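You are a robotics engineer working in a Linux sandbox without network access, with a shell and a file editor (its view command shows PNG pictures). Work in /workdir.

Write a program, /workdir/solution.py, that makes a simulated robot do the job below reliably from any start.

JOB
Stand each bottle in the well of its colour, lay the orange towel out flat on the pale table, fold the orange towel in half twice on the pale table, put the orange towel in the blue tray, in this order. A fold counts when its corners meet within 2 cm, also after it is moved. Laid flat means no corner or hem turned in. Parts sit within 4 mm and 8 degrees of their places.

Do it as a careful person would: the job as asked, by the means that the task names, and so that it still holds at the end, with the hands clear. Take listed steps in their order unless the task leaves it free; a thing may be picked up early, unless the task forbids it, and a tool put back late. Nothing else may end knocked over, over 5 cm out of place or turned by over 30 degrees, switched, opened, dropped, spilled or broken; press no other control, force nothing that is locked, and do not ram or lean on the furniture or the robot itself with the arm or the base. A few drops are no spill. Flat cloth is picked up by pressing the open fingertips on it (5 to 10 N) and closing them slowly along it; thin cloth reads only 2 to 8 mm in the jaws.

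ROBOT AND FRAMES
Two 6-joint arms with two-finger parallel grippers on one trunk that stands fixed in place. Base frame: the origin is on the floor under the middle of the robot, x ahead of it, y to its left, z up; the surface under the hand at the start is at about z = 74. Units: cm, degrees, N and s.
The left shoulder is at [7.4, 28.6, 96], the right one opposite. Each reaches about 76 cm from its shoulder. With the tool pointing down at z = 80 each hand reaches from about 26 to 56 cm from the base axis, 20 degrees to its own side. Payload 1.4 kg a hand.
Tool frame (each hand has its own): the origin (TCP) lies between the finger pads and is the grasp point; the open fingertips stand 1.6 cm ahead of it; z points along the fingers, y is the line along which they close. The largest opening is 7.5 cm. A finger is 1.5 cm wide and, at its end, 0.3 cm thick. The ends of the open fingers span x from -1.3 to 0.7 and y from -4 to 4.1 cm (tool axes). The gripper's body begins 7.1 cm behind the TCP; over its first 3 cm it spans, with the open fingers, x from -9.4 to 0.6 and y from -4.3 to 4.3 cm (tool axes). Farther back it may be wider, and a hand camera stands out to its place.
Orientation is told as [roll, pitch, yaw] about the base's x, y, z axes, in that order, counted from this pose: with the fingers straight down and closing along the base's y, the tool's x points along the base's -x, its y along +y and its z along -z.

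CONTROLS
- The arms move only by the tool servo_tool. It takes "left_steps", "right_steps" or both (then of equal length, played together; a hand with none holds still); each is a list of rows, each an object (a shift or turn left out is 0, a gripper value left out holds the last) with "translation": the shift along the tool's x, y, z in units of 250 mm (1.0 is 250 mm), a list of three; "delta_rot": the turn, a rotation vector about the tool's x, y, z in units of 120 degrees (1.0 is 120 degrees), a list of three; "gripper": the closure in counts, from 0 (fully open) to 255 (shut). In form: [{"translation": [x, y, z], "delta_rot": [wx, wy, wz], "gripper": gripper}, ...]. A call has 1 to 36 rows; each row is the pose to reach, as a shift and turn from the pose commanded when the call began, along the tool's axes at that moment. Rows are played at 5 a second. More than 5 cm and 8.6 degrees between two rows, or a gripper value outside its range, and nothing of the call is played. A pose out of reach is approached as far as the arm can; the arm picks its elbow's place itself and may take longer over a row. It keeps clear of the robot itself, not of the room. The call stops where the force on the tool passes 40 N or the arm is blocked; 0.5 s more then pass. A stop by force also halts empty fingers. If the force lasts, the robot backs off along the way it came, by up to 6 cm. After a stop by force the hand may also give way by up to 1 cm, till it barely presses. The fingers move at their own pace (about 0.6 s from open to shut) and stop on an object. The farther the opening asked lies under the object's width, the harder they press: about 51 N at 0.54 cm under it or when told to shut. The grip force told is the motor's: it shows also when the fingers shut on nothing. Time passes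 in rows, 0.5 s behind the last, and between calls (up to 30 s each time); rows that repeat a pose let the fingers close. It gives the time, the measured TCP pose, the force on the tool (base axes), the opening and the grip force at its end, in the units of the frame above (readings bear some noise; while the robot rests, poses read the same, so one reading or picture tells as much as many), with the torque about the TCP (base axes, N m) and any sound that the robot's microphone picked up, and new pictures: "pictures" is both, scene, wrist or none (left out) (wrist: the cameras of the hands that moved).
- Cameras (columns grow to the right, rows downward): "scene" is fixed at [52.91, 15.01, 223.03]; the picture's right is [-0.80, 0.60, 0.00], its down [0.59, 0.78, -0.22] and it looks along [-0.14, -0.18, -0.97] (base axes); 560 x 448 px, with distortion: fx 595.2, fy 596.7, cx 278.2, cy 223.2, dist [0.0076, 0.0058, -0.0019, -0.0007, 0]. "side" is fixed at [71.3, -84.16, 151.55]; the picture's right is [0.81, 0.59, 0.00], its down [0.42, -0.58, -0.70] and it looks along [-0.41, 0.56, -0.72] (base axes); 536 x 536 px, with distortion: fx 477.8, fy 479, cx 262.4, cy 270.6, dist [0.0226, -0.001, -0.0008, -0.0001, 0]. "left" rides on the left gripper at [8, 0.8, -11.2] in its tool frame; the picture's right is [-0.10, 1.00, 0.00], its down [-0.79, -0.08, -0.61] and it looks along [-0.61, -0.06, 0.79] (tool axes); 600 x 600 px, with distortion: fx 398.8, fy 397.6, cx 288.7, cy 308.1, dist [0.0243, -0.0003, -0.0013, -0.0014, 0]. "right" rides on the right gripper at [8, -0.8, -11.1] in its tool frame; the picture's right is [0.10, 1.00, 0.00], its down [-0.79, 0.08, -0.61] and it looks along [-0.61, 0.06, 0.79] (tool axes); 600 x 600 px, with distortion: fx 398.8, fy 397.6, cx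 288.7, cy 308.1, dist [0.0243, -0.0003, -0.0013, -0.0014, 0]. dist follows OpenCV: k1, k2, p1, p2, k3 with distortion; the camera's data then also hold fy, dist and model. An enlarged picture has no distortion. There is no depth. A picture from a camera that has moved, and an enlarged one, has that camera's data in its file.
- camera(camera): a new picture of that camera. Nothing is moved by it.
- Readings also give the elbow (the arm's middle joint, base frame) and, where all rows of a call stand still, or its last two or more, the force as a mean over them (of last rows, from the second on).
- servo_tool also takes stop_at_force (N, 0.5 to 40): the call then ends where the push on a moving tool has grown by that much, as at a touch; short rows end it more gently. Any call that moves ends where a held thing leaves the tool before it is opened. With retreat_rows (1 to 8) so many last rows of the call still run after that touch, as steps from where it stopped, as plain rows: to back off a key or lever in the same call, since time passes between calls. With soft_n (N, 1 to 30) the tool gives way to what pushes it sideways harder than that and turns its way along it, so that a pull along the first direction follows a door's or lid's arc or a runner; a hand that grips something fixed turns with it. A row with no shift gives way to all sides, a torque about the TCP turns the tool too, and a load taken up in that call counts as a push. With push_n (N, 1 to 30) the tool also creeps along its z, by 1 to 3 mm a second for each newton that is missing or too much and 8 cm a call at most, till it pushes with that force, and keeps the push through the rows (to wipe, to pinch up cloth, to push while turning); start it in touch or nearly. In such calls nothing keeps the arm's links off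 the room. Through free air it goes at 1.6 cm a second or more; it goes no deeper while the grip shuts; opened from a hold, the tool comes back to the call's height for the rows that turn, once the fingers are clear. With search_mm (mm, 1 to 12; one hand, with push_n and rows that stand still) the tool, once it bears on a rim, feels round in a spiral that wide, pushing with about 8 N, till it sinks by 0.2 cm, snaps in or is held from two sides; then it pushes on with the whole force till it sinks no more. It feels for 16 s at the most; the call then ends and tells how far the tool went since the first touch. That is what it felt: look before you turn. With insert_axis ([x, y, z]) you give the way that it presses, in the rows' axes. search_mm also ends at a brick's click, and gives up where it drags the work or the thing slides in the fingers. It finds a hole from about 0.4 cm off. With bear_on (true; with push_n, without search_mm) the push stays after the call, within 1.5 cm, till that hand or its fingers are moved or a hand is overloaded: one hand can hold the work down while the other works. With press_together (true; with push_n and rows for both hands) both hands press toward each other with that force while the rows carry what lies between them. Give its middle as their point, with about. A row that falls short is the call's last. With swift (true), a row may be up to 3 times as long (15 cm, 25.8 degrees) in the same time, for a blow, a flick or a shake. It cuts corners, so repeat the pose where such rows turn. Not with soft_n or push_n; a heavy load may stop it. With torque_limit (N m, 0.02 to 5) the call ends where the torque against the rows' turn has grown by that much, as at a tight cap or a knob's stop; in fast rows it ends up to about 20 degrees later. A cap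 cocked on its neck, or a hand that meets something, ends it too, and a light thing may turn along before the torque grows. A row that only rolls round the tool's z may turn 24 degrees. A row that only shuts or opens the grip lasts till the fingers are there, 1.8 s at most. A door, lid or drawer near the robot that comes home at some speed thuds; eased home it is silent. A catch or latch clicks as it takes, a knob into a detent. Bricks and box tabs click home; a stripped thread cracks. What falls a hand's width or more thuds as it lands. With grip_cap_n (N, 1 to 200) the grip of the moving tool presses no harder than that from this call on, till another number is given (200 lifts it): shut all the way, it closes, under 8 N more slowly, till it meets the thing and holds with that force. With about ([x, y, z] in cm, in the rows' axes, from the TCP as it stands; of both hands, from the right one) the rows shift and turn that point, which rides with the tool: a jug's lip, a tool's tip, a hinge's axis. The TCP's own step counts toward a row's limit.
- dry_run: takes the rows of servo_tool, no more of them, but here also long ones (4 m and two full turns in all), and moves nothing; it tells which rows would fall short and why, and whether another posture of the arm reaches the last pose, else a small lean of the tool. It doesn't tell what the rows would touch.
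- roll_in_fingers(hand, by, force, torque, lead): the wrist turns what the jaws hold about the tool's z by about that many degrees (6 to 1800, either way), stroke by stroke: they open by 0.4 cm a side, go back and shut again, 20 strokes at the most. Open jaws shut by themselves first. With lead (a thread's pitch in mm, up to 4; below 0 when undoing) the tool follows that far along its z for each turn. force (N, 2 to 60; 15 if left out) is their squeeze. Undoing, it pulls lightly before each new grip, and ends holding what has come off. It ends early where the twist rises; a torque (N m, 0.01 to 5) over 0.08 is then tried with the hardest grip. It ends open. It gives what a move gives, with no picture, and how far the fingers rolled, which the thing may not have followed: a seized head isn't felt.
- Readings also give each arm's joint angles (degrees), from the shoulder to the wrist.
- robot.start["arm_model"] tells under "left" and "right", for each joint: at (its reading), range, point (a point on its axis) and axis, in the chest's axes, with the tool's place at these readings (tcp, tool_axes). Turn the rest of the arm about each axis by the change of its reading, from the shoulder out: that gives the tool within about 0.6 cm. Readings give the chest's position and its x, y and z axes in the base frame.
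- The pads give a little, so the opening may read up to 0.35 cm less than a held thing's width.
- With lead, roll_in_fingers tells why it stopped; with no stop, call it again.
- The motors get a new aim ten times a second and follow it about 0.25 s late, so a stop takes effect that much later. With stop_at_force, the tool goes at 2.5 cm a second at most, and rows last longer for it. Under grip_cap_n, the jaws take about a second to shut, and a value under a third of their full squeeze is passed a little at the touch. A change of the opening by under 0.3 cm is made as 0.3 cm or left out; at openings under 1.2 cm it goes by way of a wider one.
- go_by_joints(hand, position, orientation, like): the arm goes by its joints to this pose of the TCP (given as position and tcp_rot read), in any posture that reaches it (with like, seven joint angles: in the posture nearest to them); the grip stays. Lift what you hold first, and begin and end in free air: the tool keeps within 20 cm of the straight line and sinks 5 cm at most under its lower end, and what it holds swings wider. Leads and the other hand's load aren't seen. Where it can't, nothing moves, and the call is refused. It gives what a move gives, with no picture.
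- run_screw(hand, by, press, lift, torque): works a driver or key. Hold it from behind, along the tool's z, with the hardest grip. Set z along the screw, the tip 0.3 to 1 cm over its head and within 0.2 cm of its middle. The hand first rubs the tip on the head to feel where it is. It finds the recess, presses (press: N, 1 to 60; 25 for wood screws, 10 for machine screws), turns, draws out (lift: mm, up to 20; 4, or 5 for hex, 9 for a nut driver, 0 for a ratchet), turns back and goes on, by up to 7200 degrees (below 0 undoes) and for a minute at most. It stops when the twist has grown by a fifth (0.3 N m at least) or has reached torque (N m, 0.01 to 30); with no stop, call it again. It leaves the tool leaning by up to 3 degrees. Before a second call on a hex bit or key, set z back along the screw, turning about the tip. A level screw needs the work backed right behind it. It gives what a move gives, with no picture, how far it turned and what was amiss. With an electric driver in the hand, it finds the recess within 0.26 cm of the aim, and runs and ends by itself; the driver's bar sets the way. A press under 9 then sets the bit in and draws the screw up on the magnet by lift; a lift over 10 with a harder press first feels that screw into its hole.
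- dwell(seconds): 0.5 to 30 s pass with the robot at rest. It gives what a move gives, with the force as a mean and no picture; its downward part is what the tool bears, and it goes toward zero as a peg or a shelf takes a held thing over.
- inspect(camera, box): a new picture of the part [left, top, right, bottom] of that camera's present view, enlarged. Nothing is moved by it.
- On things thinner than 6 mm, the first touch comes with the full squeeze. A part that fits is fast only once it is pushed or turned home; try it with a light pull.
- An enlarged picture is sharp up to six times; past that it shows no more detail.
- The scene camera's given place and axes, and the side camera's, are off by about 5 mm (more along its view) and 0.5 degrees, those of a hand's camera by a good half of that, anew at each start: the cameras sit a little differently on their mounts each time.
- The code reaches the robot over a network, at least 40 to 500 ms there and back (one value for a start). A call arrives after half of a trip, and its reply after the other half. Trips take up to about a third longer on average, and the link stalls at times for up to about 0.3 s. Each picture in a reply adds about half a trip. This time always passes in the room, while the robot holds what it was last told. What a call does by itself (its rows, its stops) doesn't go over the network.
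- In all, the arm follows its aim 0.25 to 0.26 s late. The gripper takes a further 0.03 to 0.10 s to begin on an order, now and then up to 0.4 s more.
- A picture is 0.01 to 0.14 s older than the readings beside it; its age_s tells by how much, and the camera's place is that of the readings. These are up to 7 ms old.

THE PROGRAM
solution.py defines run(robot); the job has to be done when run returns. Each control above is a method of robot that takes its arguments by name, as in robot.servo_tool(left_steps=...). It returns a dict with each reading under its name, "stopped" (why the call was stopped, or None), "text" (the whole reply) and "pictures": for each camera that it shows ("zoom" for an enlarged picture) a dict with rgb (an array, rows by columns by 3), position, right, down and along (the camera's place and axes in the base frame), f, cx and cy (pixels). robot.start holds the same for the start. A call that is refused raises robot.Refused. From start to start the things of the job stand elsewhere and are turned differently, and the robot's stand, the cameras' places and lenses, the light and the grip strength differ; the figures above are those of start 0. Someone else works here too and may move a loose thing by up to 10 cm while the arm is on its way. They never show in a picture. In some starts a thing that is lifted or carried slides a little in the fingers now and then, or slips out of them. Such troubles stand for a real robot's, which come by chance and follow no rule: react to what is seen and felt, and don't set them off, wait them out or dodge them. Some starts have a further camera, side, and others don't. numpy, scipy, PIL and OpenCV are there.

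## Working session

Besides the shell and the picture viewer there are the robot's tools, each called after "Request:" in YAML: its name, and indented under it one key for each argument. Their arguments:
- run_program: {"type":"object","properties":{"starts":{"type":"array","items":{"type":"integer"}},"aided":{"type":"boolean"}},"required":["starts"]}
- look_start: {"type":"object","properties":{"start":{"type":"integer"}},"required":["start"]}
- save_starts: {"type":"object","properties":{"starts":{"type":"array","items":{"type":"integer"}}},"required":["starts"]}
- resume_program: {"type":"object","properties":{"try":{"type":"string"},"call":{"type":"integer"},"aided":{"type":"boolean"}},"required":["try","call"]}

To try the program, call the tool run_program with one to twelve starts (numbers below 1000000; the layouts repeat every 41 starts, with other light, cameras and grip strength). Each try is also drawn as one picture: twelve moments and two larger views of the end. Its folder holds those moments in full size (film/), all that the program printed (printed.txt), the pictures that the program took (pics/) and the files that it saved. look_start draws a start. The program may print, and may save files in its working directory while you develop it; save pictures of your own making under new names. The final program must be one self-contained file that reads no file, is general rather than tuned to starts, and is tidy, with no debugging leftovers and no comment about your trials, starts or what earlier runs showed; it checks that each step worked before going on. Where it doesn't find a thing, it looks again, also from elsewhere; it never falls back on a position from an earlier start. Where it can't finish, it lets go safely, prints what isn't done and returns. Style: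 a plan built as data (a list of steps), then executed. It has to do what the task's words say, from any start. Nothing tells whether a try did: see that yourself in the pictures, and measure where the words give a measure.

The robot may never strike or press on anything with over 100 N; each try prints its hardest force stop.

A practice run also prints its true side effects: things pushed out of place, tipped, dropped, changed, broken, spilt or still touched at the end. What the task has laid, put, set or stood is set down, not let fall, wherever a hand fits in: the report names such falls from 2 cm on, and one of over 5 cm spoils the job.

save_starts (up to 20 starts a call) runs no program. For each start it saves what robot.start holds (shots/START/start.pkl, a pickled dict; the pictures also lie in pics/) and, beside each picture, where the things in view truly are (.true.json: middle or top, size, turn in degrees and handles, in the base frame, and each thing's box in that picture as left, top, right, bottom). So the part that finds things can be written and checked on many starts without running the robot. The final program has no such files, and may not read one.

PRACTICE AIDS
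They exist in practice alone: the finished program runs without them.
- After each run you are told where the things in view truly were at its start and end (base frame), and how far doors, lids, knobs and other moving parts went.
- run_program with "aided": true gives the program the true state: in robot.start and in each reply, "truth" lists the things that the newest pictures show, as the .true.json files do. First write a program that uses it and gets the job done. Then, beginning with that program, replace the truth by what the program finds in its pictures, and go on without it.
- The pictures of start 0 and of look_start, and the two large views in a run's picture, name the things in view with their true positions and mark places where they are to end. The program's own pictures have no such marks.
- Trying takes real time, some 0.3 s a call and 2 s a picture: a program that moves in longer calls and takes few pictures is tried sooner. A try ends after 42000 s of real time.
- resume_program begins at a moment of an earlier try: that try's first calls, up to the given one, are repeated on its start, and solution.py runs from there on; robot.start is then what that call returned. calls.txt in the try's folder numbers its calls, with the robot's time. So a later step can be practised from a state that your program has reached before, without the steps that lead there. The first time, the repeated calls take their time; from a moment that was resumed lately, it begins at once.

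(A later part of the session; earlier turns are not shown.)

```bash
cd /workdir && cat src/p7_cloth.py src/p6_towel_see.py
```

```text
# ---------------------------------------------------------------- handling cloth

EMPTY_JAWS = 0.03
SPLAY = 36.0
TILTS = combinations(*[range(-105, 106, 15)] * 3).T
TILTS = TILTS[norm(TILTS) <= 106]
PLATE_BERTH = OWN_BODY[0]._replace(rounding=1.5)

# One finger pins the cloth at the anchor. The other starts outside it, lower by the tilt, and
# sweeps along the bearing inward. Without drift, both sweep toward each other.
Pinch = namedtuple("Pinch", "anchor inward opening tilt drift", defaults=[1])


def best_pair(poses, costs):
    """The least cost for one or both hands, and the pose or row of poses that each takes for it."""
    if len(poses) == 1:
        (hand, total), = costs.items()
        return total.min(), {hand: chosen(poses[hand], total.argmin())}
    few = {hand: np.argsort(costs[hand])[:90] for hand in HANDS}
    (left, radii), (right, _) = (arm_balls(hand, chosen(poses[hand], few[hand]), HAND_ROOM)
                                 for hand in HANDS)
    gap = norm(left[:, None, ..., :7, None, :] - right[..., None, :7, :]) - radii[:7, None] - radii[:7]
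    total = (costs["left"][few["left"], None] + costs["right"][few["right"]]
             + tightness(gap.reshape(*gap.shape[:2], -1).min(-1)))
    picks = np.unravel_index(total.argmin(), total.shape)
    return total.min(), {hand: chosen(poses[hand], few[hand][k]) for hand, k in zip(HANDS, picks)}


def to_inner_finger(pinch, R):
    return R[..., 1] * np.sign(R[..., 1] @ heading(pinch.inward))[..., None]


def closed_to(pinch, pose, width):
    """The pose at which jaws that have closed to this width keep to the anchor and to the table."""
    drift = pinch.drift * (pinch.opening - width) / 2
    return shifted(pose, drift * to_inner_finger(pinch, pose.R) * [1, 1, -1])


def plan_pinches(rig, pinches, obstacles, freedom, then=None, yaws=(90, -90), leans=range(-30, 43, 6),
                 play=20):
    """The cost and the hands' poses for their pinches.

    freedom tells how far the jaws may turn. then gives each hand a motion that is to follow, and
    play how far they may turn during that.
    """
    off, flip, lean = combinations(freedom * np.arange(-2, 3) / 1.5, yaws, leans)
    poses, costs, obstacles = {}, {}, obstacles + [PLATE_BERTH]
    for hand, pinch in pinches.items():
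        R = (attitude(pinch.inward + flip + off, 0, -np.sign(flip) * pinch.tilt)
             @ turn_by(np.outer(lean, [0, -1, 0])))
        tips = pinch.anchor - pinch.opening / 2 * to_inner_finger(pinch, R)
        # A leaning finger stands on one corner of its end.
        tips += 0.5 * R[..., 0] * np.clip(3 * R[:, 2:, 0], -1, 1)
        poses[hand] = low = tip_pose(tips, R)
        other = rig.arms[opposite(hand)].aim if len(pinches) == 1 else None
        costs[hand] = (off / freedom) ** 2 + (lean / 25) ** 2 + sum(
            awkwardness(rig, hand, pose, obstacles, opening, other) / 2.5 for pose, opening in (
                (aloft(low), pinch.opening), (shifted(low, 7 * UP), pinch.opening),
                (low, pinch.opening), (closed_to(pinch, low, 1.0), 1.0)))
        if then:
            later = awkwardness(rig, hand, joined(then[hand], low), obstacles)
            change = np.hypot(np.subtract.outer(off + flip, off + flip), np.subtract.outer(lean, lean))
            costs[hand] += np.minimum((later + (change / play) ** 2).min(1), 30)
    return best_pair(poses, costs)


def hover(rig, poses, obstacles, opening):
    """Bring open hands a little over their poses, from above."""
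    approach(rig, {hand: aloft(pose) for hand, pose in poses.items()}, obstacles, opening=opening)
    rig.travel({hand: [shifted(pose, z * UP) for z in (7, 5)] for hand, pose in poses.items()})


def gather(rig, hand, pinch, pose):
    """Press open fingertips on the cloth, and close them along it."""
    widths = np.r_[[pinch.opening] * 4, np.arange(pinch.opening, 1.2, -0.5), 0]
    # Rows in which a hand stands still would each wait for the fingers.
    way = {hand: [shifted(closed_to(pinch, pose, width), 0.12 * (1 - k % 2) * pose.R[:, 0])
                  for k, width in enumerate(widths)]}
    pressing = {"push_n": 6, "insert_axis": (-UP @ pose.R).tolist()}
    stopped = rig.move(way, opening=widths, **pressing)
    if stopped and rig.arms[hand].opening > pinch.opening - 1:
        stopped = rig.move(way, opening=widths, loaded=True)
    if stopped:
        rig.set_jaws([hand], 0.0, **pressing)


def pinch_cloth(rig, pinches, poses):
    """Pinch cloth up from above; gives where each hand's inner finger came down on it."""
    rig.travel({hand: [shifted(pose, z * UP) for z in (2.5, 1, 0)] for hand, pose in poses.items()},
               loaded=True)
    pinned = {hand: pinches[hand].anchor + rig.arms[hand].pose.p - pose.p for hand, pose in poses.items()}
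    for hand, pose in poses.items():
        gather(rig, hand, pinches[hand], pose)
    dbg("dragged", [rig.arms[h].tip - pinned[h] for h in poses])  #dbg
    rig.travel({hand: [Pose(rig.arms[hand].pose.p + 3.5 * UP, pose.R)]
                for hand, pose in poses.items()}, speed=8)
    check_hold(rig, poses)
    return pinned


def holding(rig):
    return [hand for hand, arm in rig.arms.items() if EMPTY_JAWS < arm.opening < 3]


def check_hold(rig, hands):
    for hand in hands:
        if hand not in holding(rig):
            raise Trouble(f"the {hand} hand holds no cloth")


def pursue(rig, ways, **options):
    """Lead hands through their waypoints, going on where a pose between two of them falls short."""
    hand = next(iter(ways))
    for _ in range(4):
        path = stacked([rig.arms[hand].aim] + ways[hand]).p
        stopped = rig.move(ways, **options)
        if stopped != OUT_OF_REACH:
            break
        away = norm(path - rig.arms[hand].pose.p)
        passed = np.argmin(away[:-1] + away[1:] - norm(np.diff(path, axis=0)))
        ways = {name: way[passed:] for name, way in ways.items()}
    return stopped


def carry(rig, stations, obstacles, pitching=0.5, **options):
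    """Lead held cloth through stations.

    A station is ({hand: the fingertip's place with the tool's axes}, how far these may turn).
    pitching is what a turn about the line between the hands costs, as against other turns.
    """
    poses = {hand: arm.aim for hand, arm in rig.arms.items()}
    ways, obstacles = {hand: [] for hand in stations[0][0]}, obstacles + [PLATE_BERTH]
    for tips, freedom in stations:
        between = unit(tips["left"].p - tips["right"].p) if len(tips) > 1 else np.zeros(3)
        tilts = TILTS @ turn("z", -bearing(between))
        turned = (norm(tilts) ** 2 + (pitching - 1) * (tilts @ between) ** 2) / freedom ** 2
        choices, costs = {}, {}
        for hand, tip in tips.items():
            choices[hand] = tip_pose(tip.p, turn_by(tilts) @ tip.R)
            motion = norm(inverse(hand, choices[hand]) - inverse(hand, poses[hand]))
            other = None if len(tips) > 1 else poses[opposite(hand)]
            costs[hand] = (turned + (motion / 120) ** 2
                           + awkwardness(rig, hand, choices[hand], obstacles, other=other))
        cost, best = best_pair(choices, costs)
        dbg("  carry", [(h[0], tips[h].p, turn_vector(best[h].R @ tips[h].R.T).round()) for h in tips], cost)  #dbg
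        if np.isinf(cost):
            raise Trouble("the cloth cannot be carried there")
        poses.update(best)
        for hand in tips:
            ways[hand].append(best[hand])
    stopped = pursue(rig, ways, loaded=len(ways) > 1, **options)
    if stopped and (stopped == OUT_OF_REACH or "stop_at_force" not in options):
        raise Trouble(stopped)
    check_hold(rig, ways)


def station(yaws, line, ahead, height, span, splay, freedom, lean=0.0):
    """Hands over a line on the table; splay turns their jaws toward the corners' diagonals.

    ahead, height, splay and lean are for both hands alike, or pairs for the left and the right one.
    """
    rows = np.transpose(np.broadcast_arrays(ahead, [span / 2, -span / 2], height, splay, lean))
    return {hand: Pose(placed(line, row[:3]),
                       line.R @ turn("y", -row[4]) @ attitude(yaws[hand] + HANDS[hand] * row[3]))
            for hand, row in zip(HANDS, rows) if hand in yaws}, freedom


def paired(hand, own, other):
    """A hand's own value and the other hand's, as a pair for the left and the right one."""
    return (own, other) if hand == "left" else (other, own)


def yaw_to_cloth(pinch, pose):
    return 90 * np.sign(wrapped(yaw_of(pose.R) - pinch.inward))


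def let_go(rig, outward, obstacles, dabs=()):
    """Open the jaws with the inner fingers at rest, and leave each the way that its hem points.

    On their way these fingers dab the hem down, at the given distances.
    """
    aims, widths = {hand: rig.arms[hand].aim for hand in outward}, np.arange(1.5, 5.6)

    def leg(hand, width, along, rise):
        aim = aims[hand]
        drift = aim.R[:, 1] * np.sign(aim.R[:, 1] @ outward[hand])
        pose = shifted(aim, drift * (width - 0.5) / 2 + along * outward[hand] + rise * UP)
        lowest = placed(pose, FINGERTIP)[2] - abs(drift[2]) * width / 2
        return shifted(pose, max(TABLE_Z + 0.9 - lowest, 0) * UP)

    def room_along(hand, way):
        return min(clearance(hand, stacked(way), obstacles + [PLATE_BERTH], widths[-1]).min(), 0.3)

    rig.move({hand: [leg(hand, w, 0, 0) for w in widths] for hand in aims}, opening=widths, loaded=True)
    # A hem that is to be dabbed at its very end is first left free to spring open.
    path = [(0, 2.2), (dabs[0] - 1, 1)] if dabs and dabs[0] > 1 else []
    path += [(at + 0.2 * k, rise) for at in dabs for k, rise in enumerate((0.2, -1.1, -1.1, 0.3))]
    path += [(dabs[-1] + 1, 2), (dabs[-1] + 1.2, 4)] if dabs else [(0.6, 0.3), (1, 2), (1.5, 4)]
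    rig.move({hand: max(([leg(hand, widths[-1], share * along, rise) for along, rise in path]
                         for share in (1, 0.5, 0)), key=partial(room_along, hand)) for hand in aims},
             speed=8, loaded=True)
    raise_hands(rig, obstacles, outward)


# ---------------------------------------------------------------- seeing the towel

TOWEL_LENGTH, TOWEL_WIDTH, LAYER = 44.8, 29.8, 0.6
# Points of the outline, anticlockwise and a quarter of a cm apart, and which of them are truly
# the towel's edge rather than that of the picture or of an arm.
Outline = namedtuple("Outline", "points sure")
# inward halves the corner; flaw is near 0 where it is square and sharp, with straight sides.
Corner = namedtuple("Corner", "point inward angle flaw")
# Corners and sides run anticlockwise from the near left; ragged is the outline's distance from them.
Sheet = namedtuple("Sheet", "pose corners sides ragged")


def find_towel(view, hidden, height=LAYER):
    """The towel's outline in a view; hidden tells which points of the table cannot be seen."""
    orange = coloured(view, "orange")
    parts = patches(morph(mask_from_above(view, orange, TABLE), cv2.MORPH_OPEN, 3), 900)
    if not parts:
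        raise Trouble("the orange towel is not in sight")
    extent = TABLE.point(np.argwhere(parts[0]))
    grid = Grid(extent.min(0) - 5, extent.max(0) + 5, 0.08)
    mask = morph(mask_from_above(view, orange, grid, TABLE_Z + 0.7 * height), cv2.MORPH_OPEN, 2)
    points = traced(mask, grid)
    beside = points + 0.7 * unit(np.cross(np.roll(points, -2, 0) - np.roll(points, 2, 0), UP))
    on_wood = minimum_filter1d(sample(wooden(view), view.pixel(beside)), 7, mode="wrap") > 0.9
    return Outline(points, view.shows(points, 4) & (on_wood | ~hidden(points)))


def traced(mask, grid):
    contours = cv2.findContours(mask.astype(np.uint8), cv2.RETR_EXTERNAL, cv2.CHAIN_APPROX_NONE)[0]
    if not contours:
        raise Trouble("the orange towel cannot be made out")
    points = smoothed(grid.point(max(contours, key=cv2.contourArea)[:, 0, ::-1]), 2)
    along = np.r_[0, np.cumsum(norm(np.diff(points, axis=0)))]
    return np.stack([np.interp(np.arange(0, along[-1], 0.25), along, v) for v in points.T], -1)


def sharp_edges(shade, step):
    """How much more a picture changes across a short line than it does round about."""
    offsets, rises = at_height(step * (np.indices((31, 31)).T - 15), 0), []
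    for facing in range(0, 180, 12):
        across, along, _ = (offsets @ turn("z", facing)).T
        kernels = (across * np.exp(-(across / width) ** 2 - (along / 0.7) ** 2) for width in (0.13, 0.45))
        fine, broad = (cv2.filter2D(shade, -1, kernel / np.sum(kernel * across)) for kernel in kernels)
        rises.append(np.minimum(abs(fine), (fine - broad) * np.sign(fine)))
    return np.max(rises, axis=0)


def find_top(view, outline, height):
    """The outline of the towel's top layer, whose edges shade the layers under it."""
    grid, z = Grid(outline.points.min(0) - 2, outline.points.max(0) + 2, 0.08), TABLE_Z + height
    cloth = mask_from_above(view, coloured(view, "orange"), grid, z)
    green = view.from_above(view.rgb[..., 1].astype(np.float32), grid, z)
    edges = sharp_edges(np.log(green + 10), grid.step)
    plain = morph(cloth & (edges < 2.4 * np.median(edges[cloth])), cv2.MORPH_ERODE, 3)
    points = traced(morph((patches(plain) or [plain])[0], cv2.MORPH_DILATE, 6) & cloth, grid)
    return Outline(points, view.shows(points, 4))


def smoothed(loop, sigma):
    return gaussian_filter1d(loop, sigma, axis=0, mode="wrap")


def area_within(points):
    return np.cross(points, np.roll(points, -1, 0))[:, 2].sum() / 2


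def find_corners(outline):
    """All places where the outline juts out."""
    loop = smoothed(outline.points, 1.2)
    near, middle, far = (np.array([np.roll(loop, -k, 0), np.roll(loop, k, 0)]) for k in (4, 10, 16))
    sides = unit(far - near)
    angle = (bearing(sides[1]) - bearing(sides[0])) % 360
    bent = norm(np.cross(middle - near, sides)).sum(0)
    blunt = norm(np.cross(outline.points - near, sides)).sum(0)
    flaw = ((angle - 88) / 15) ** 2 + (bent / 0.2) ** 2 + (np.maximum(blunt - 0.25, 0) / 0.3) ** 2
    jut = (bearing(middle[1] - loop) - bearing(middle[0] - loop)) % 360
    peaks = ((jut == minimum_filter1d(jut, 21, mode="wrap")) & (jut < 155)
             & minimum_filter1d(outline.sure, 17, mode="wrap"))
    inward = unit(np.cross(UP, middle[0] - middle[1]))
    return [Corner(outline.points[k], inward[k], angle[k], flaw[k]) for k in np.flatnonzero(peaks)]


def sight_lowest(view):
    """The line of sight to the lowest point of the hanging towel, if that is in view."""
    mask = morph(coloured(view, "orange"), cv2.MORPH_OPEN, 3)
    for part in patches(mask, 1500):
        rays = unit(view.ray(np.argwhere(part)[:, ::-1]))
        if rays[:, 2].max() > 0.4:
            dbg_lowest(view, mask, unit(rays[rays[:, 2] < rays[:, 2].min() + 0.015].mean(0)))  #dbg
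            return view.pose.p, unit(rays[rays[:, 2] < rays[:, 2].min() + 0.015].mean(0))
    return None


def crossing(sights, guess):
    """The point nearest to lines of sight, and by how much they miss it; guess settles what they leave open."""
    def misses(point):
        return np.array([np.cross(point - eye, ray) for eye, ray in sights])

    point = least_squares(lambda point: np.append(misses(point), 0.06 * (point - guess)[:2]), guess).x
    return point, norm(misses(point)).max()


def edge_between(left, right):
    """A frame in the middle of an edge, with its y toward the left end."""
    return frame(at_height((left + right) / 2, TABLE_Z), bearing(left - right) - 90)


def fit_sheet(outline):
    """The four-sided figure that is nearest to an outline."""
    facing = (cv2.minAreaRect(outline.points[:, :2].astype(np.float32))[2] + 45) % 90 - 45
    corners = outline.points[(outline.points @ heading(facing + 135 + 90 * np.arange(4)).T).argmax(0)]
    sides = np.roll(corners, -1, 0) - corners
    inside = np.cross(unit(sides), outline.points[:, None] - corners)[..., 2].min(1)
    facing = bearing(sides[1] - sides[3] + np.cross(UP, sides[0] - sides[2]))
    return Sheet(frame(corners.mean(0), facing), corners, norm(sides), abs(inside).max())


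def find_far_edge(outline, near, width):
    """The frame of the edge that stays on the table while the one at near is lifted."""
    points = outline.points[outline.sure]
    points = points[local(near, points)[:, 0] > 12]
    if len(points) < 40:
        raise Trouble("the towel's far edge is not in sight")
    guess = Pose(placed(near, [np.percentile(local(near, points)[:, 0], 85), 0, 0]), near.R)
    points = points[local(guess, points)[:, 0] > -9]
    spread = np.array([5, 2, 0, 0, 0, 8])

    def misses(values):
        seen = local(moved(guess, values * spread), points)
        return np.r_[np.maximum(seen[:, 0], abs(seen[:, 1]) - width / 2) / 0.3, values]

    return moved(guess, spread * least_squares(misses, np.zeros(6), loss="soft_l1").x)


# Outward from the folded towel's corners: left and right of the hems, and left of the first crease.
OUTWARD = np.array([[1, 1], [1, -1], [-1, 1]])


def hem_frame(outline):
    """The folded towel's frame, whose x points out over the hems.

    These lie first ahead, then to the right, and after the second fold to the right or behind.
    """
    sheet = fit_sheet(outline)
    ways = bearing(sheet.pose.R[:, 0]) + np.arange(0, 360, 90)
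    likely = heading(-45 if sheet.sides.mean() > TOWEL_LENGTH / 2 else -135)
    depths = np.tile(sheet.sides[[1, 0]] + sheet.sides[[3, 2]], 2) / 2
    doubt = abs(depths - TOWEL_LENGTH / 2) - heading(ways) @ likely
    return frame(sheet.pose.p, ways[doubt.argmin()])


def corner_reach(points, hems, radius=1.0):
    """How far points reach outward at each corner, along both axes of the folded towel."""
    seen = local(hems, points)[:, :2] * OUTWARD[:, None]
    return np.array([q[norm(q - q[q.sum(1).argmax()]) < radius].max(0) for q in seen])
```

```bash
cd /workdir
grep -n "class Room" -A75 src/p4_see.py; cat src/dbg.py; cat src/all.py src/tw.py src/tv.py src/var.py src/res.py dev/mkres.py dev/mkvar.py
```

```text
262:class Room:
263-    """What is known of the things of the job."""
264-
265-    def __init__(self):
266-        self.wall = self.board = self.tray = self.holder = self.held = None
267-        self.bottles, self.tries, self.calibrated, self.tray_shift = {}, Counter(), False, 0.0
268-        # Points of the towel, its outline and its top layer's, and how it was last handled.
269-        self.cloth, self.towel, self.top = np.zeros((0, 3)), None, None
270-        self.misses, self.laid, self.lead, self.layers = 0, None, "right", 1
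271-        # The corners under a fold that is yet to be measured, and what the folds measured.
272-        self.under, self.overhang, self.gap = None, np.zeros((2, 2)), np.inf
273-
274-    def in_tray(self):
275-        """The share of the towel's outline that lies within the tray."""
276-        if not (self.towel and self.tray):
277-            return 0.0
278-        return np.all(abs(local(self.tray, self.towel.points))[:, :2] < TRAY_SIZE[:2] / 2, axis=1).mean()
279-
280-    def off_towel(self, points):
281-        return np.min(norm(points[:, None] - self.cloth), axis=1, initial=99)
282-
283-    def ground(self, point):
284-        on_board = np.all(abs(local(self.board, point))[..., :2] < BOARD_SIZE[:2] / 2 + 0.7, -1)
285-        return np.where(on_board, BOARD_Z, TABLE_Z)
286-
287-    def over_well(self, colour, height, facing=0):
288-        pose, wells = self.holder
289-        return Pose(placed(pose, wells[colour] + height * UP), pose.R @ turn("z", facing))
290-
291-    def seated(self, colour):
292-        bottle = self.bottles.get(colour)
293-        return bool(bottle and norm(bottle.p - self.over_well(colour, -WELL_DEPTH).p) < 0.7)
294-
295-    def obstacles(self, but=()):
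296-        berth = 1.2 * all(map(self.seated, COLOURS))
297-        boxes = {colour: Box(Pose(placed(bottle, 4 * UP), bottle.R), 2.8 * UP, BOTTLE_RADIUS, berth)
298-                 for colour, bottle in self.bottles.items()}
299-        if self.wall:
300-            boxes["wall"] = slab(shifted(self.wall, [0, 5, -10]), np.array([200, 10, 200]))
301-        if self.holder:
302-            boxes["holder"] = slab(shifted(self.holder.pose, -HOLDER_SIZE[2] * UP), HOLDER_SIZE)
303-        if self.board:
304-            boxes["board"] = slab(self.board, BOARD_SIZE)
305-        if self.tray:
306-            boxes["tray"] = slab(self.tray, TRAY_SIZE, 0.5, 0.8)
307-        if "tray" not in but and self.in_tray() > 0.4:
308-            return self.obstacles([*but, "tray"]) + tray_walls(self.tray)
309-        return [box for name, box in boxes.items() if name not in but]
310-
311-

# ---- development only
import pickle, traceback, sys, time
np.set_printoptions(precision=2, suppress=True, linewidth=220)
_LOG = open('log.txt', 'w', buffering=1)
_S = dict(n=0, t=0, truth={}, views=0, last=None)
def _f(x): return round(float(x), 2) if isinstance(x, (float, np.floating)) else x
def dbg(*a): print('[%d %.0fs]' % (_S['n'], _S['t']), *map(_f, a), file=_LOG)
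def dbg_move(rig, hand, goal, reply, options):
    arm = rig.arms[hand]
    dbg('   mv', hand[0], 'tip', arm.tip, 'err', arm.read.p - goal.p, norm(turn_vector(goal.R.T @ arm.read.R)), 'F', arm.force, 'w', arm.opening, options or '', reply['stopped'] or '',
        [l for l in reply['text'].split('\n') if not l.startswith(('left_', 'right_', 'chest', 'time', 'left joints', 'right joints', 'stopped in'))] or '')
def dbg_view(rig, view, name):
    _S['views'] += 1
    view.id = _S['n']
    with open('views.pkl', 'ab') as f:
        pickle.dump(dict(n=_S['n'], name=name, jpg=cv2.imencode('.jpg', view.rgb, [1, 97, cv2.IMWRITE_JPEG_SAMPLING_FACTOR, cv2.IMWRITE_JPEG_SAMPLING_FACTOR_444])[1], K=view.K, pose=tuple(view.pose), balance=view.balance, truth=dict(_S['truth']),
                         tools={h: tuple(a.pose) for h, a in rig.arms.items()}, openings={h: a.opening for h, a in rig.arms.items()}), f)
def dbg_img(name, rgb): cv2.imwrite('d%03d_%s.jpg' % (_S['n'], name), np.ascontiguousarray(rgb[..., ::-1]))
def truth(name): return _S['truth'].get(name)
def _take_truth(reply):
    for t in reply.get('truth') or []: _S['truth'][t['name']] = t
_call = Rig.call
def _logged(self, control, **k):
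    _S['n'] += 1
    reply = _call(self, control, **k)
    _S['t'] = reply.get('time', _S['t']); _S['last'] = reply
    _take_truth(reply)
    return reply
Rig.call = _logged
def save_cal(rig):
    pickle.dump(dict(errors={h: a.errors for h, a in rig.arms.items()}, scene=tuple(rig.scene.pose), balance=rig.balance), open('cal.pkl', 'wb'))
def dbg_bottle(view, mask, pose, room):
    im = view.rgb.copy(); im[morph(mask, cv2.MORPH_GRADIENT, 1) & mask] = (0, 255, 255)
    cv2.polylines(im, [cv2.convexHull(np.round(view.pixel(placed(pose, BOTTLE))).astype(np.int32))], True, (255, 0, 255), 1)
    for w in WELLS: cv2.polylines(im, [np.round(np.clip(view.pixel(placed(room.holder.pose, w + circle(2.125))), -9000, 9000)).astype(np.int32)], True, (0, 0, 0), 1)
    dbg_img('b', im)

def _true_towel():
    t = truth('orange towel')
    if not t: return ''
    c = np.array(t['own_corners'])
    return ('TRUE', c.ravel(), 'top', t['top_z'], 'open', t['lies_open'], 'gaps03,12,01,23', np.array([norm((c[a] - c[b])[:2]) for a, b in ((0, 3), (1, 2), (0, 1), (2, 3))]))
def dbg_towel(room):
    s = fit_sheet(room.towel)
    dbg('TOWEL area', area_within(room.towel.points), 'at', s.pose.p[:2], bearing(s.pose.R[:, 0]), 'sides', s.sides, 'ragged', s.ragged, 'flaws', [round(c.flaw, 1).item() for c in find_corners(room.towel)])
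    dbg('     ', *_true_towel())
    if room.top is not None:
        H = hem_frame(room.towel); dbg('TOP', area_within(room.top.points) / area_within(room.towel.points), *(corner_reach(room.towel.points, H, 2.6) - corner_reach(room.top.points, H)), room.layers, room.gap)
PICS = False
def dbg_side(rig, r=24):
    if not PICS or _S.get('side') is False: return
    try:
        if 'side' not in _S: _S['side'] = rig.call('camera', camera='side')['pictures']['side']
        p = np.mean([rig.arms[h].tip for h in holding(rig) or HANDS], axis=0); p[2] = (p[2] + 74) / 2
        v = View.of(_S['side']); px = v.pixel(p + circle(r)); c = px.mean(0); s = max(np.ptp(px, axis=0).max() / 2, 45)
        c = np.clip(c, s, np.array(v.rgb.shape[1::-1]) - s)
        dbg_img('side', rig.call('inspect', camera='side', box=[int(c[0] - s), int(c[1] - s), int(c[0] + s), int(c[1] + s)])['pictures']['zoom']['rgb'])
        dbg('     ', *_true_towel())
    except Trouble: _S['side'] = False
def dbg_hold(rig, side=False):
    if not PICS: return
    for h in holding(rig): rig.hand_view(h)
    if side: dbg_side(rig, 18)
    else: dbg('     ', *_true_towel())
CAP = 900
class Capped(Exception): pass
def dbg_cap(more=0):
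    if _S['t'] > CAP + more: raise Capped
_run, _calibrate = run, calibrate
def calibrate(rig, room): _calibrate(rig, room); save_cal(rig)
def run(robot):
    _take_truth(robot.start)
    try: _run(robot)
    except Capped: print('capped')
def dbg_lowest(view, mask, ray):
    im = view.rgb.copy(); im[morph(mask, cv2.MORPH_GRADIENT, 1) & mask] = (0, 255, 255)
    cv2.circle(im, tuple(int(v) for v in view.pixel(view.pose.p + 20 * ray)), 9, (255, 0, 255), 2)
    dbg_img('low', im[::-1, ::-1])
CAP=800
CAP=560
def all_seated(room): return True
PICS=True;CAP=300
def all_seated(room): return True

VAR={(26.2, 7.4, 99.5): {'slack1': -0.5}, (29.1, 41.7, 97.2): {'slack1': -0.5}, (27.2, 3.2, 97.4): {'slack1': -0.5}, (28.9, 42.1, 97.3): {'slack1': -0.5}, (28.7, 42.7, 97.2): {'slack1': -0.5}, (28.4, 42.7, 97.2): {'slack1': -0.5}, (26.9, 4.8, 100.1): {'slack1': -1.1}, (28.4, 42.8, 101.0): {'slack1': -1.1}, (27.4, 0.1, 97.3): {'slack1': -1.1}, (25.4, 47.2, 97.5): {'slack1': -1.1}, (28.6, 42.4, 97.2): {'slack1': -1.1}, (31.1, 12.1, 97.4): {'slack1': -1.1}}
_run3=run
def run(robot):
    TUNE.update(min(VAR.items(),key=lambda kv:norm(np.array(kv[0])-robot.start['left_position']))[1]);dbg('VARIANT',TUNE)
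    for n,k in (('FIRST_FOLD','1'),('SECOND_FOLD','2')): globals()[n]=globals()[n]._replace(**{a[:-1]:v for a,v in TUNE.items() if a[-1]==k})
    _run3(robot)

import base64
def resumed_rig(robot):
    cal=pickle.loads(base64.b64decode('gASVJQMAAAAAAAB9lCiMBmVycm9yc5R9lCiMBGxlZnSUjBZudW1weS5fY29yZS5tdWx0aWFycmF5lIwMX3JlY29uc3RydWN0lJOUjAVudW1weZSMB25kYXJyYXmUk5RLAIWUQwFilIeUUpQoSwFLEIWUaAeMBWR0eXBllJOUjAJmOJSJiIeUUpQoSwOMATyUTk5OSv////9K/////0sAdJRiiUOAkeDdQ3CT7j+NBK1uqT3eP/DsZW9/N8o/6w5wYxtMAEB1O1Q121NgP3jMzGRg9uc/kyqC727shb/pI5OLJAPfP0pP/0jUzuU/OrZhNvC1wD9xKcVYkT/Bv6LEpaoCb64/piQp0kGhuj+3UQq22S/TP2zBfP+X6Lo/woPfF1Rfn7+UdJRijAVyaWdodJRoBmgJSwCFlGgLh5RSlChLAUsQhZRoE4lDgGQGEr8Kj/c/8YhYtUOF3b/EADBMz5TQvyaI7c6erI8/0K2L5PSSAMDEr+06O/Tzv5ILKUP5LbQ/dNFwUuwW3D9LrzhTFyPkPz+oUPB6QcA/wYpCStTstz8VCeqz2/2zv0P8oueSWLm/8T5WB3xqzb/rF+j9z13Jv+gYN/3eYKQ/lHSUYnWMBXNjZW5llGgGaAlLAIWUaAuHlFKUKEsBSwOFlGgTiUMYwlByrZ/IRUDEV+3G5MUmQNqa0FRwjmhAlHSUYmgGaAlLAIWUaAuHlFKUKEsBSwNLA4aUaBOJQ0gTMeipXPvtv7EpyvYR4tU/d3aP/ZnAsr/3ocXVwWDWPxCpqo3OUO0/R+xN/XUcyb8AAAAAAAAAAK8l5IOezcq/7uvAOSNK77+UdJRihpSMB2JhbGFuY2WUfZQoaB9oBmgJSwCFlGgLh5RSlChLAUsDhZRoE4lDGOXAQPOTxfM/PGyZS3Nw8z/7agyE5GrzP5R0lGJoA2gGaAlLAIWUaAuHlFKUKEsBSwOFlGgTiUMY/MdS6zhd8z8O243viOvzP4UxqUMU7PQ/lHSUYmgYaAZoCUsAhZRoC4eUUpQoSwFLA4WUaBOJQxjxxoYJFu/xP37SXfm2EPI/f7pn4VUp8j+UdJRidXUu'))
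    start=dict(robot.dwell(seconds=0.5));start['pictures']={}
    for c in ('left','right','scene'):
        o=robot.camera(camera=c);start['pictures'][c]=o['pictures'][c];_take_truth(o)
    class Proxy:
        def __getattr__(self,k): return start if k=='start' else getattr(robot,k)
    rig=Rig(Proxy());_S['n']=4
    for h,a in rig.arms.items(): a.errors=cal['errors'][h]
    rig.scene.pose=Pose(*cal['scene']);rig.balance=cal['balance'];save_cal(rig)
    return rig
import sys,pickle,base64
b=base64.b64encode(open(f'/workdir/runs/{sys.argv[1]}/cal.pkl','rb').read()).decode()
open('/workdir/src/res.py','w').write(f'''
import base64
def resumed_rig(robot):
    cal=pickle.loads(base64.b64decode({b!r}))
    start=dict(robot.dwell(seconds=0.5));start['pictures']={{}}
    for c in ('left','right','scene'):
        o=robot.camera(camera=c);start['pictures'][c]=o['pictures'][c];_take_truth(o)
    class Proxy:
        def __getattr__(self,k): return start if k=='start' else getattr(robot,k)
    rig=Rig(Proxy());_S['n']=4
    for h,a in rig.arms.items(): a.errors=cal['errors'][h]
    rig.scene.pose=Pose(*cal['scene']);rig.balance=cal['balance'];save_cal(rig)
    return rig
''')
#!/usr/bin/env python3
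# mkvar.py 'python list of (starts, dict)' -> src/var.py
import sys,pickle
V={}
for starts,d in eval(sys.argv[1]):
    for s in starts:
        st=pickle.load(open(f'/workdir/shots/{s}/start.pkl','rb'))
        V.setdefault(tuple(round(float(v),1) for v in st['left_position']),{}).update(d)
open('/workdir/src/var.py','w').write('''
VAR=%r
_run3=run
def run(robot):
    TUNE.update(min(VAR.items(),key=lambda kv:norm(np.array(kv[0])-robot.start['left_position']))[1]);dbg('VARIANT',TUNE)
    for n,k in (('FIRST_FOLD','1'),('SECOND_FOLD','2')): globals()[n]=globals()[n]._replace(**{a[:-1]:v for a,v in TUNE.items() if a[-1]==k})
    _run3(robot)
'''%V);print(len(V))
```

```bash
cd /workdir && cat dev/w.sh; cat dev/w.py 2>/dev/null | head -120; cat dev/f12.py; ls runs | tail -30
```

```text
#!/bin/bash
export OMP_NUM_THREADS=1 OPENBLAS_NUM_THREADS=1; cd /workdir
(python3 dev/w1.py $(seq 0 14) > /tmp/a.txt 2>&1 & python3 dev/w1.py $(seq 15 29) > /tmp/b.txt 2>&1; wait); cat /tmp/a.txt /tmp/b.txt | awk '/!!/{n++; if(n<=2)print; next}{if(n||$0!~/\[\]/)print;n=0}' | cut -c1-200
#!/usr/bin/env python3
# f12.py RUNNO...: classic folds. layers 1=FL 2=NL 3=NR 4=FR. after fold 1: (along, left) of top corner minus bottom corner
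import sys,re,os,glob,numpy as np
np.set_printoptions(precision=1,suppress=True,linewidth=220,floatmode='fixed',sign=' ')
def true(l): return np.array(re.search(r'TRUE \[(.*?)\]',l)[1].split(),float).reshape(4,3)
for d in sorted(sum((glob.glob(f'/workdir/runs/{r}*') for r in sys.argv[1:]),[])):
    L=open(d+'/log.txt').read().split('\n');order=None;print(os.path.basename(d),*[l.split('VARIANT')[1] for l in L if 'VARIANT' in l]);tag='';last=None;step=''
    for i,l in enumerate(L):
        if 'STEP' in l: step=re.sub(r'^\[.*?\] STEP ','',l)
        if 'STEP lay' in l: order=None
        if '] layers' in l and 'again' not in step and 'fold' in step:
            c=last;near=np.argsort(c[:,0])[:2];far=np.argsort(c[:,0])[2:];near=near[np.argsort(-c[near,1])];far=far[np.argsort(-c[far,1])]
            order=[far[0],near[0],near[1],far[1]]
        if order is not None and re.search('TROUBLE|far edge|layers',l): tag+=' | '+re.sub(r'^\[.*?\] |array|np.float64|[(),]','',l)[:70]
        if 'TRUE' in l:
            last=true(l);m=re.search(r'TOWEL area (\S+) at \[(.*?)\] (\S+) sides \[(.*?)\] ragged (\S+)',L[i-1])
            if order is None or not m: continue
            c=last[order];dd=lambda i,j:np.hypot(*(c[i]-c[j])[:2]);S=np.array(m[4].split(),float)
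            if dd(0,3)>15:
                y=(c[0]-c[3])[:2];y/=np.linalg.norm(y);x=np.array([y[1],-y[0]]);r=lambda a,b:np.array([(c[a]-c[b])[:2]@x,(c[a]-c[b])[:2]@y,c[a,2]-74])
                print('   ',l[:11],step[:9],'L',r(1,0),'R',r(2,3),'wid %.1f %.1f'%(dd(0,3),dd(1,2)),'sides',S,'rag',m[5],tag if len(tag)<200 else tag[:200])
            else:
                mid=c.mean(0)[:2]-np.array(m[2].split(),float);ang=np.radians(float(m[3])+90*np.arange(4));D=np.c_[np.cos(ang),np.sin(ang)]
                a=D[(D@mid).argmax()];b=np.array([-a[1],a[0]]);r=c-c[0];q=np.c_[r[:,:2]@a,r[:,:2]@b,r[:,2]]
                print('   ',l[:11],step[:9],*q[1:],' 12 %.1f 34 %.1f 23 %.1f 14 %.1f |%.1f %.1f'%(dd(0,1),dd(2,3),dd(1,2),dd(0,3),dd(0,2),dd(1,3)),'sides',S,'rag',m[5],tag[:200])
            tag=''
075_start3
075_start4
075_start5
075_start6
075_start7
075_start9
076_start1
076_start10
076_start11
076_start12
076_start13
076_start2
076_start3
076_start4
076_start5
076_start6
076_start7
076_start9
077_start1
077_start10
077_start11
077_start12
077_start13
077_start2
077_start3
077_start4
077_start5
077_start6
077_start7
077_start9
```

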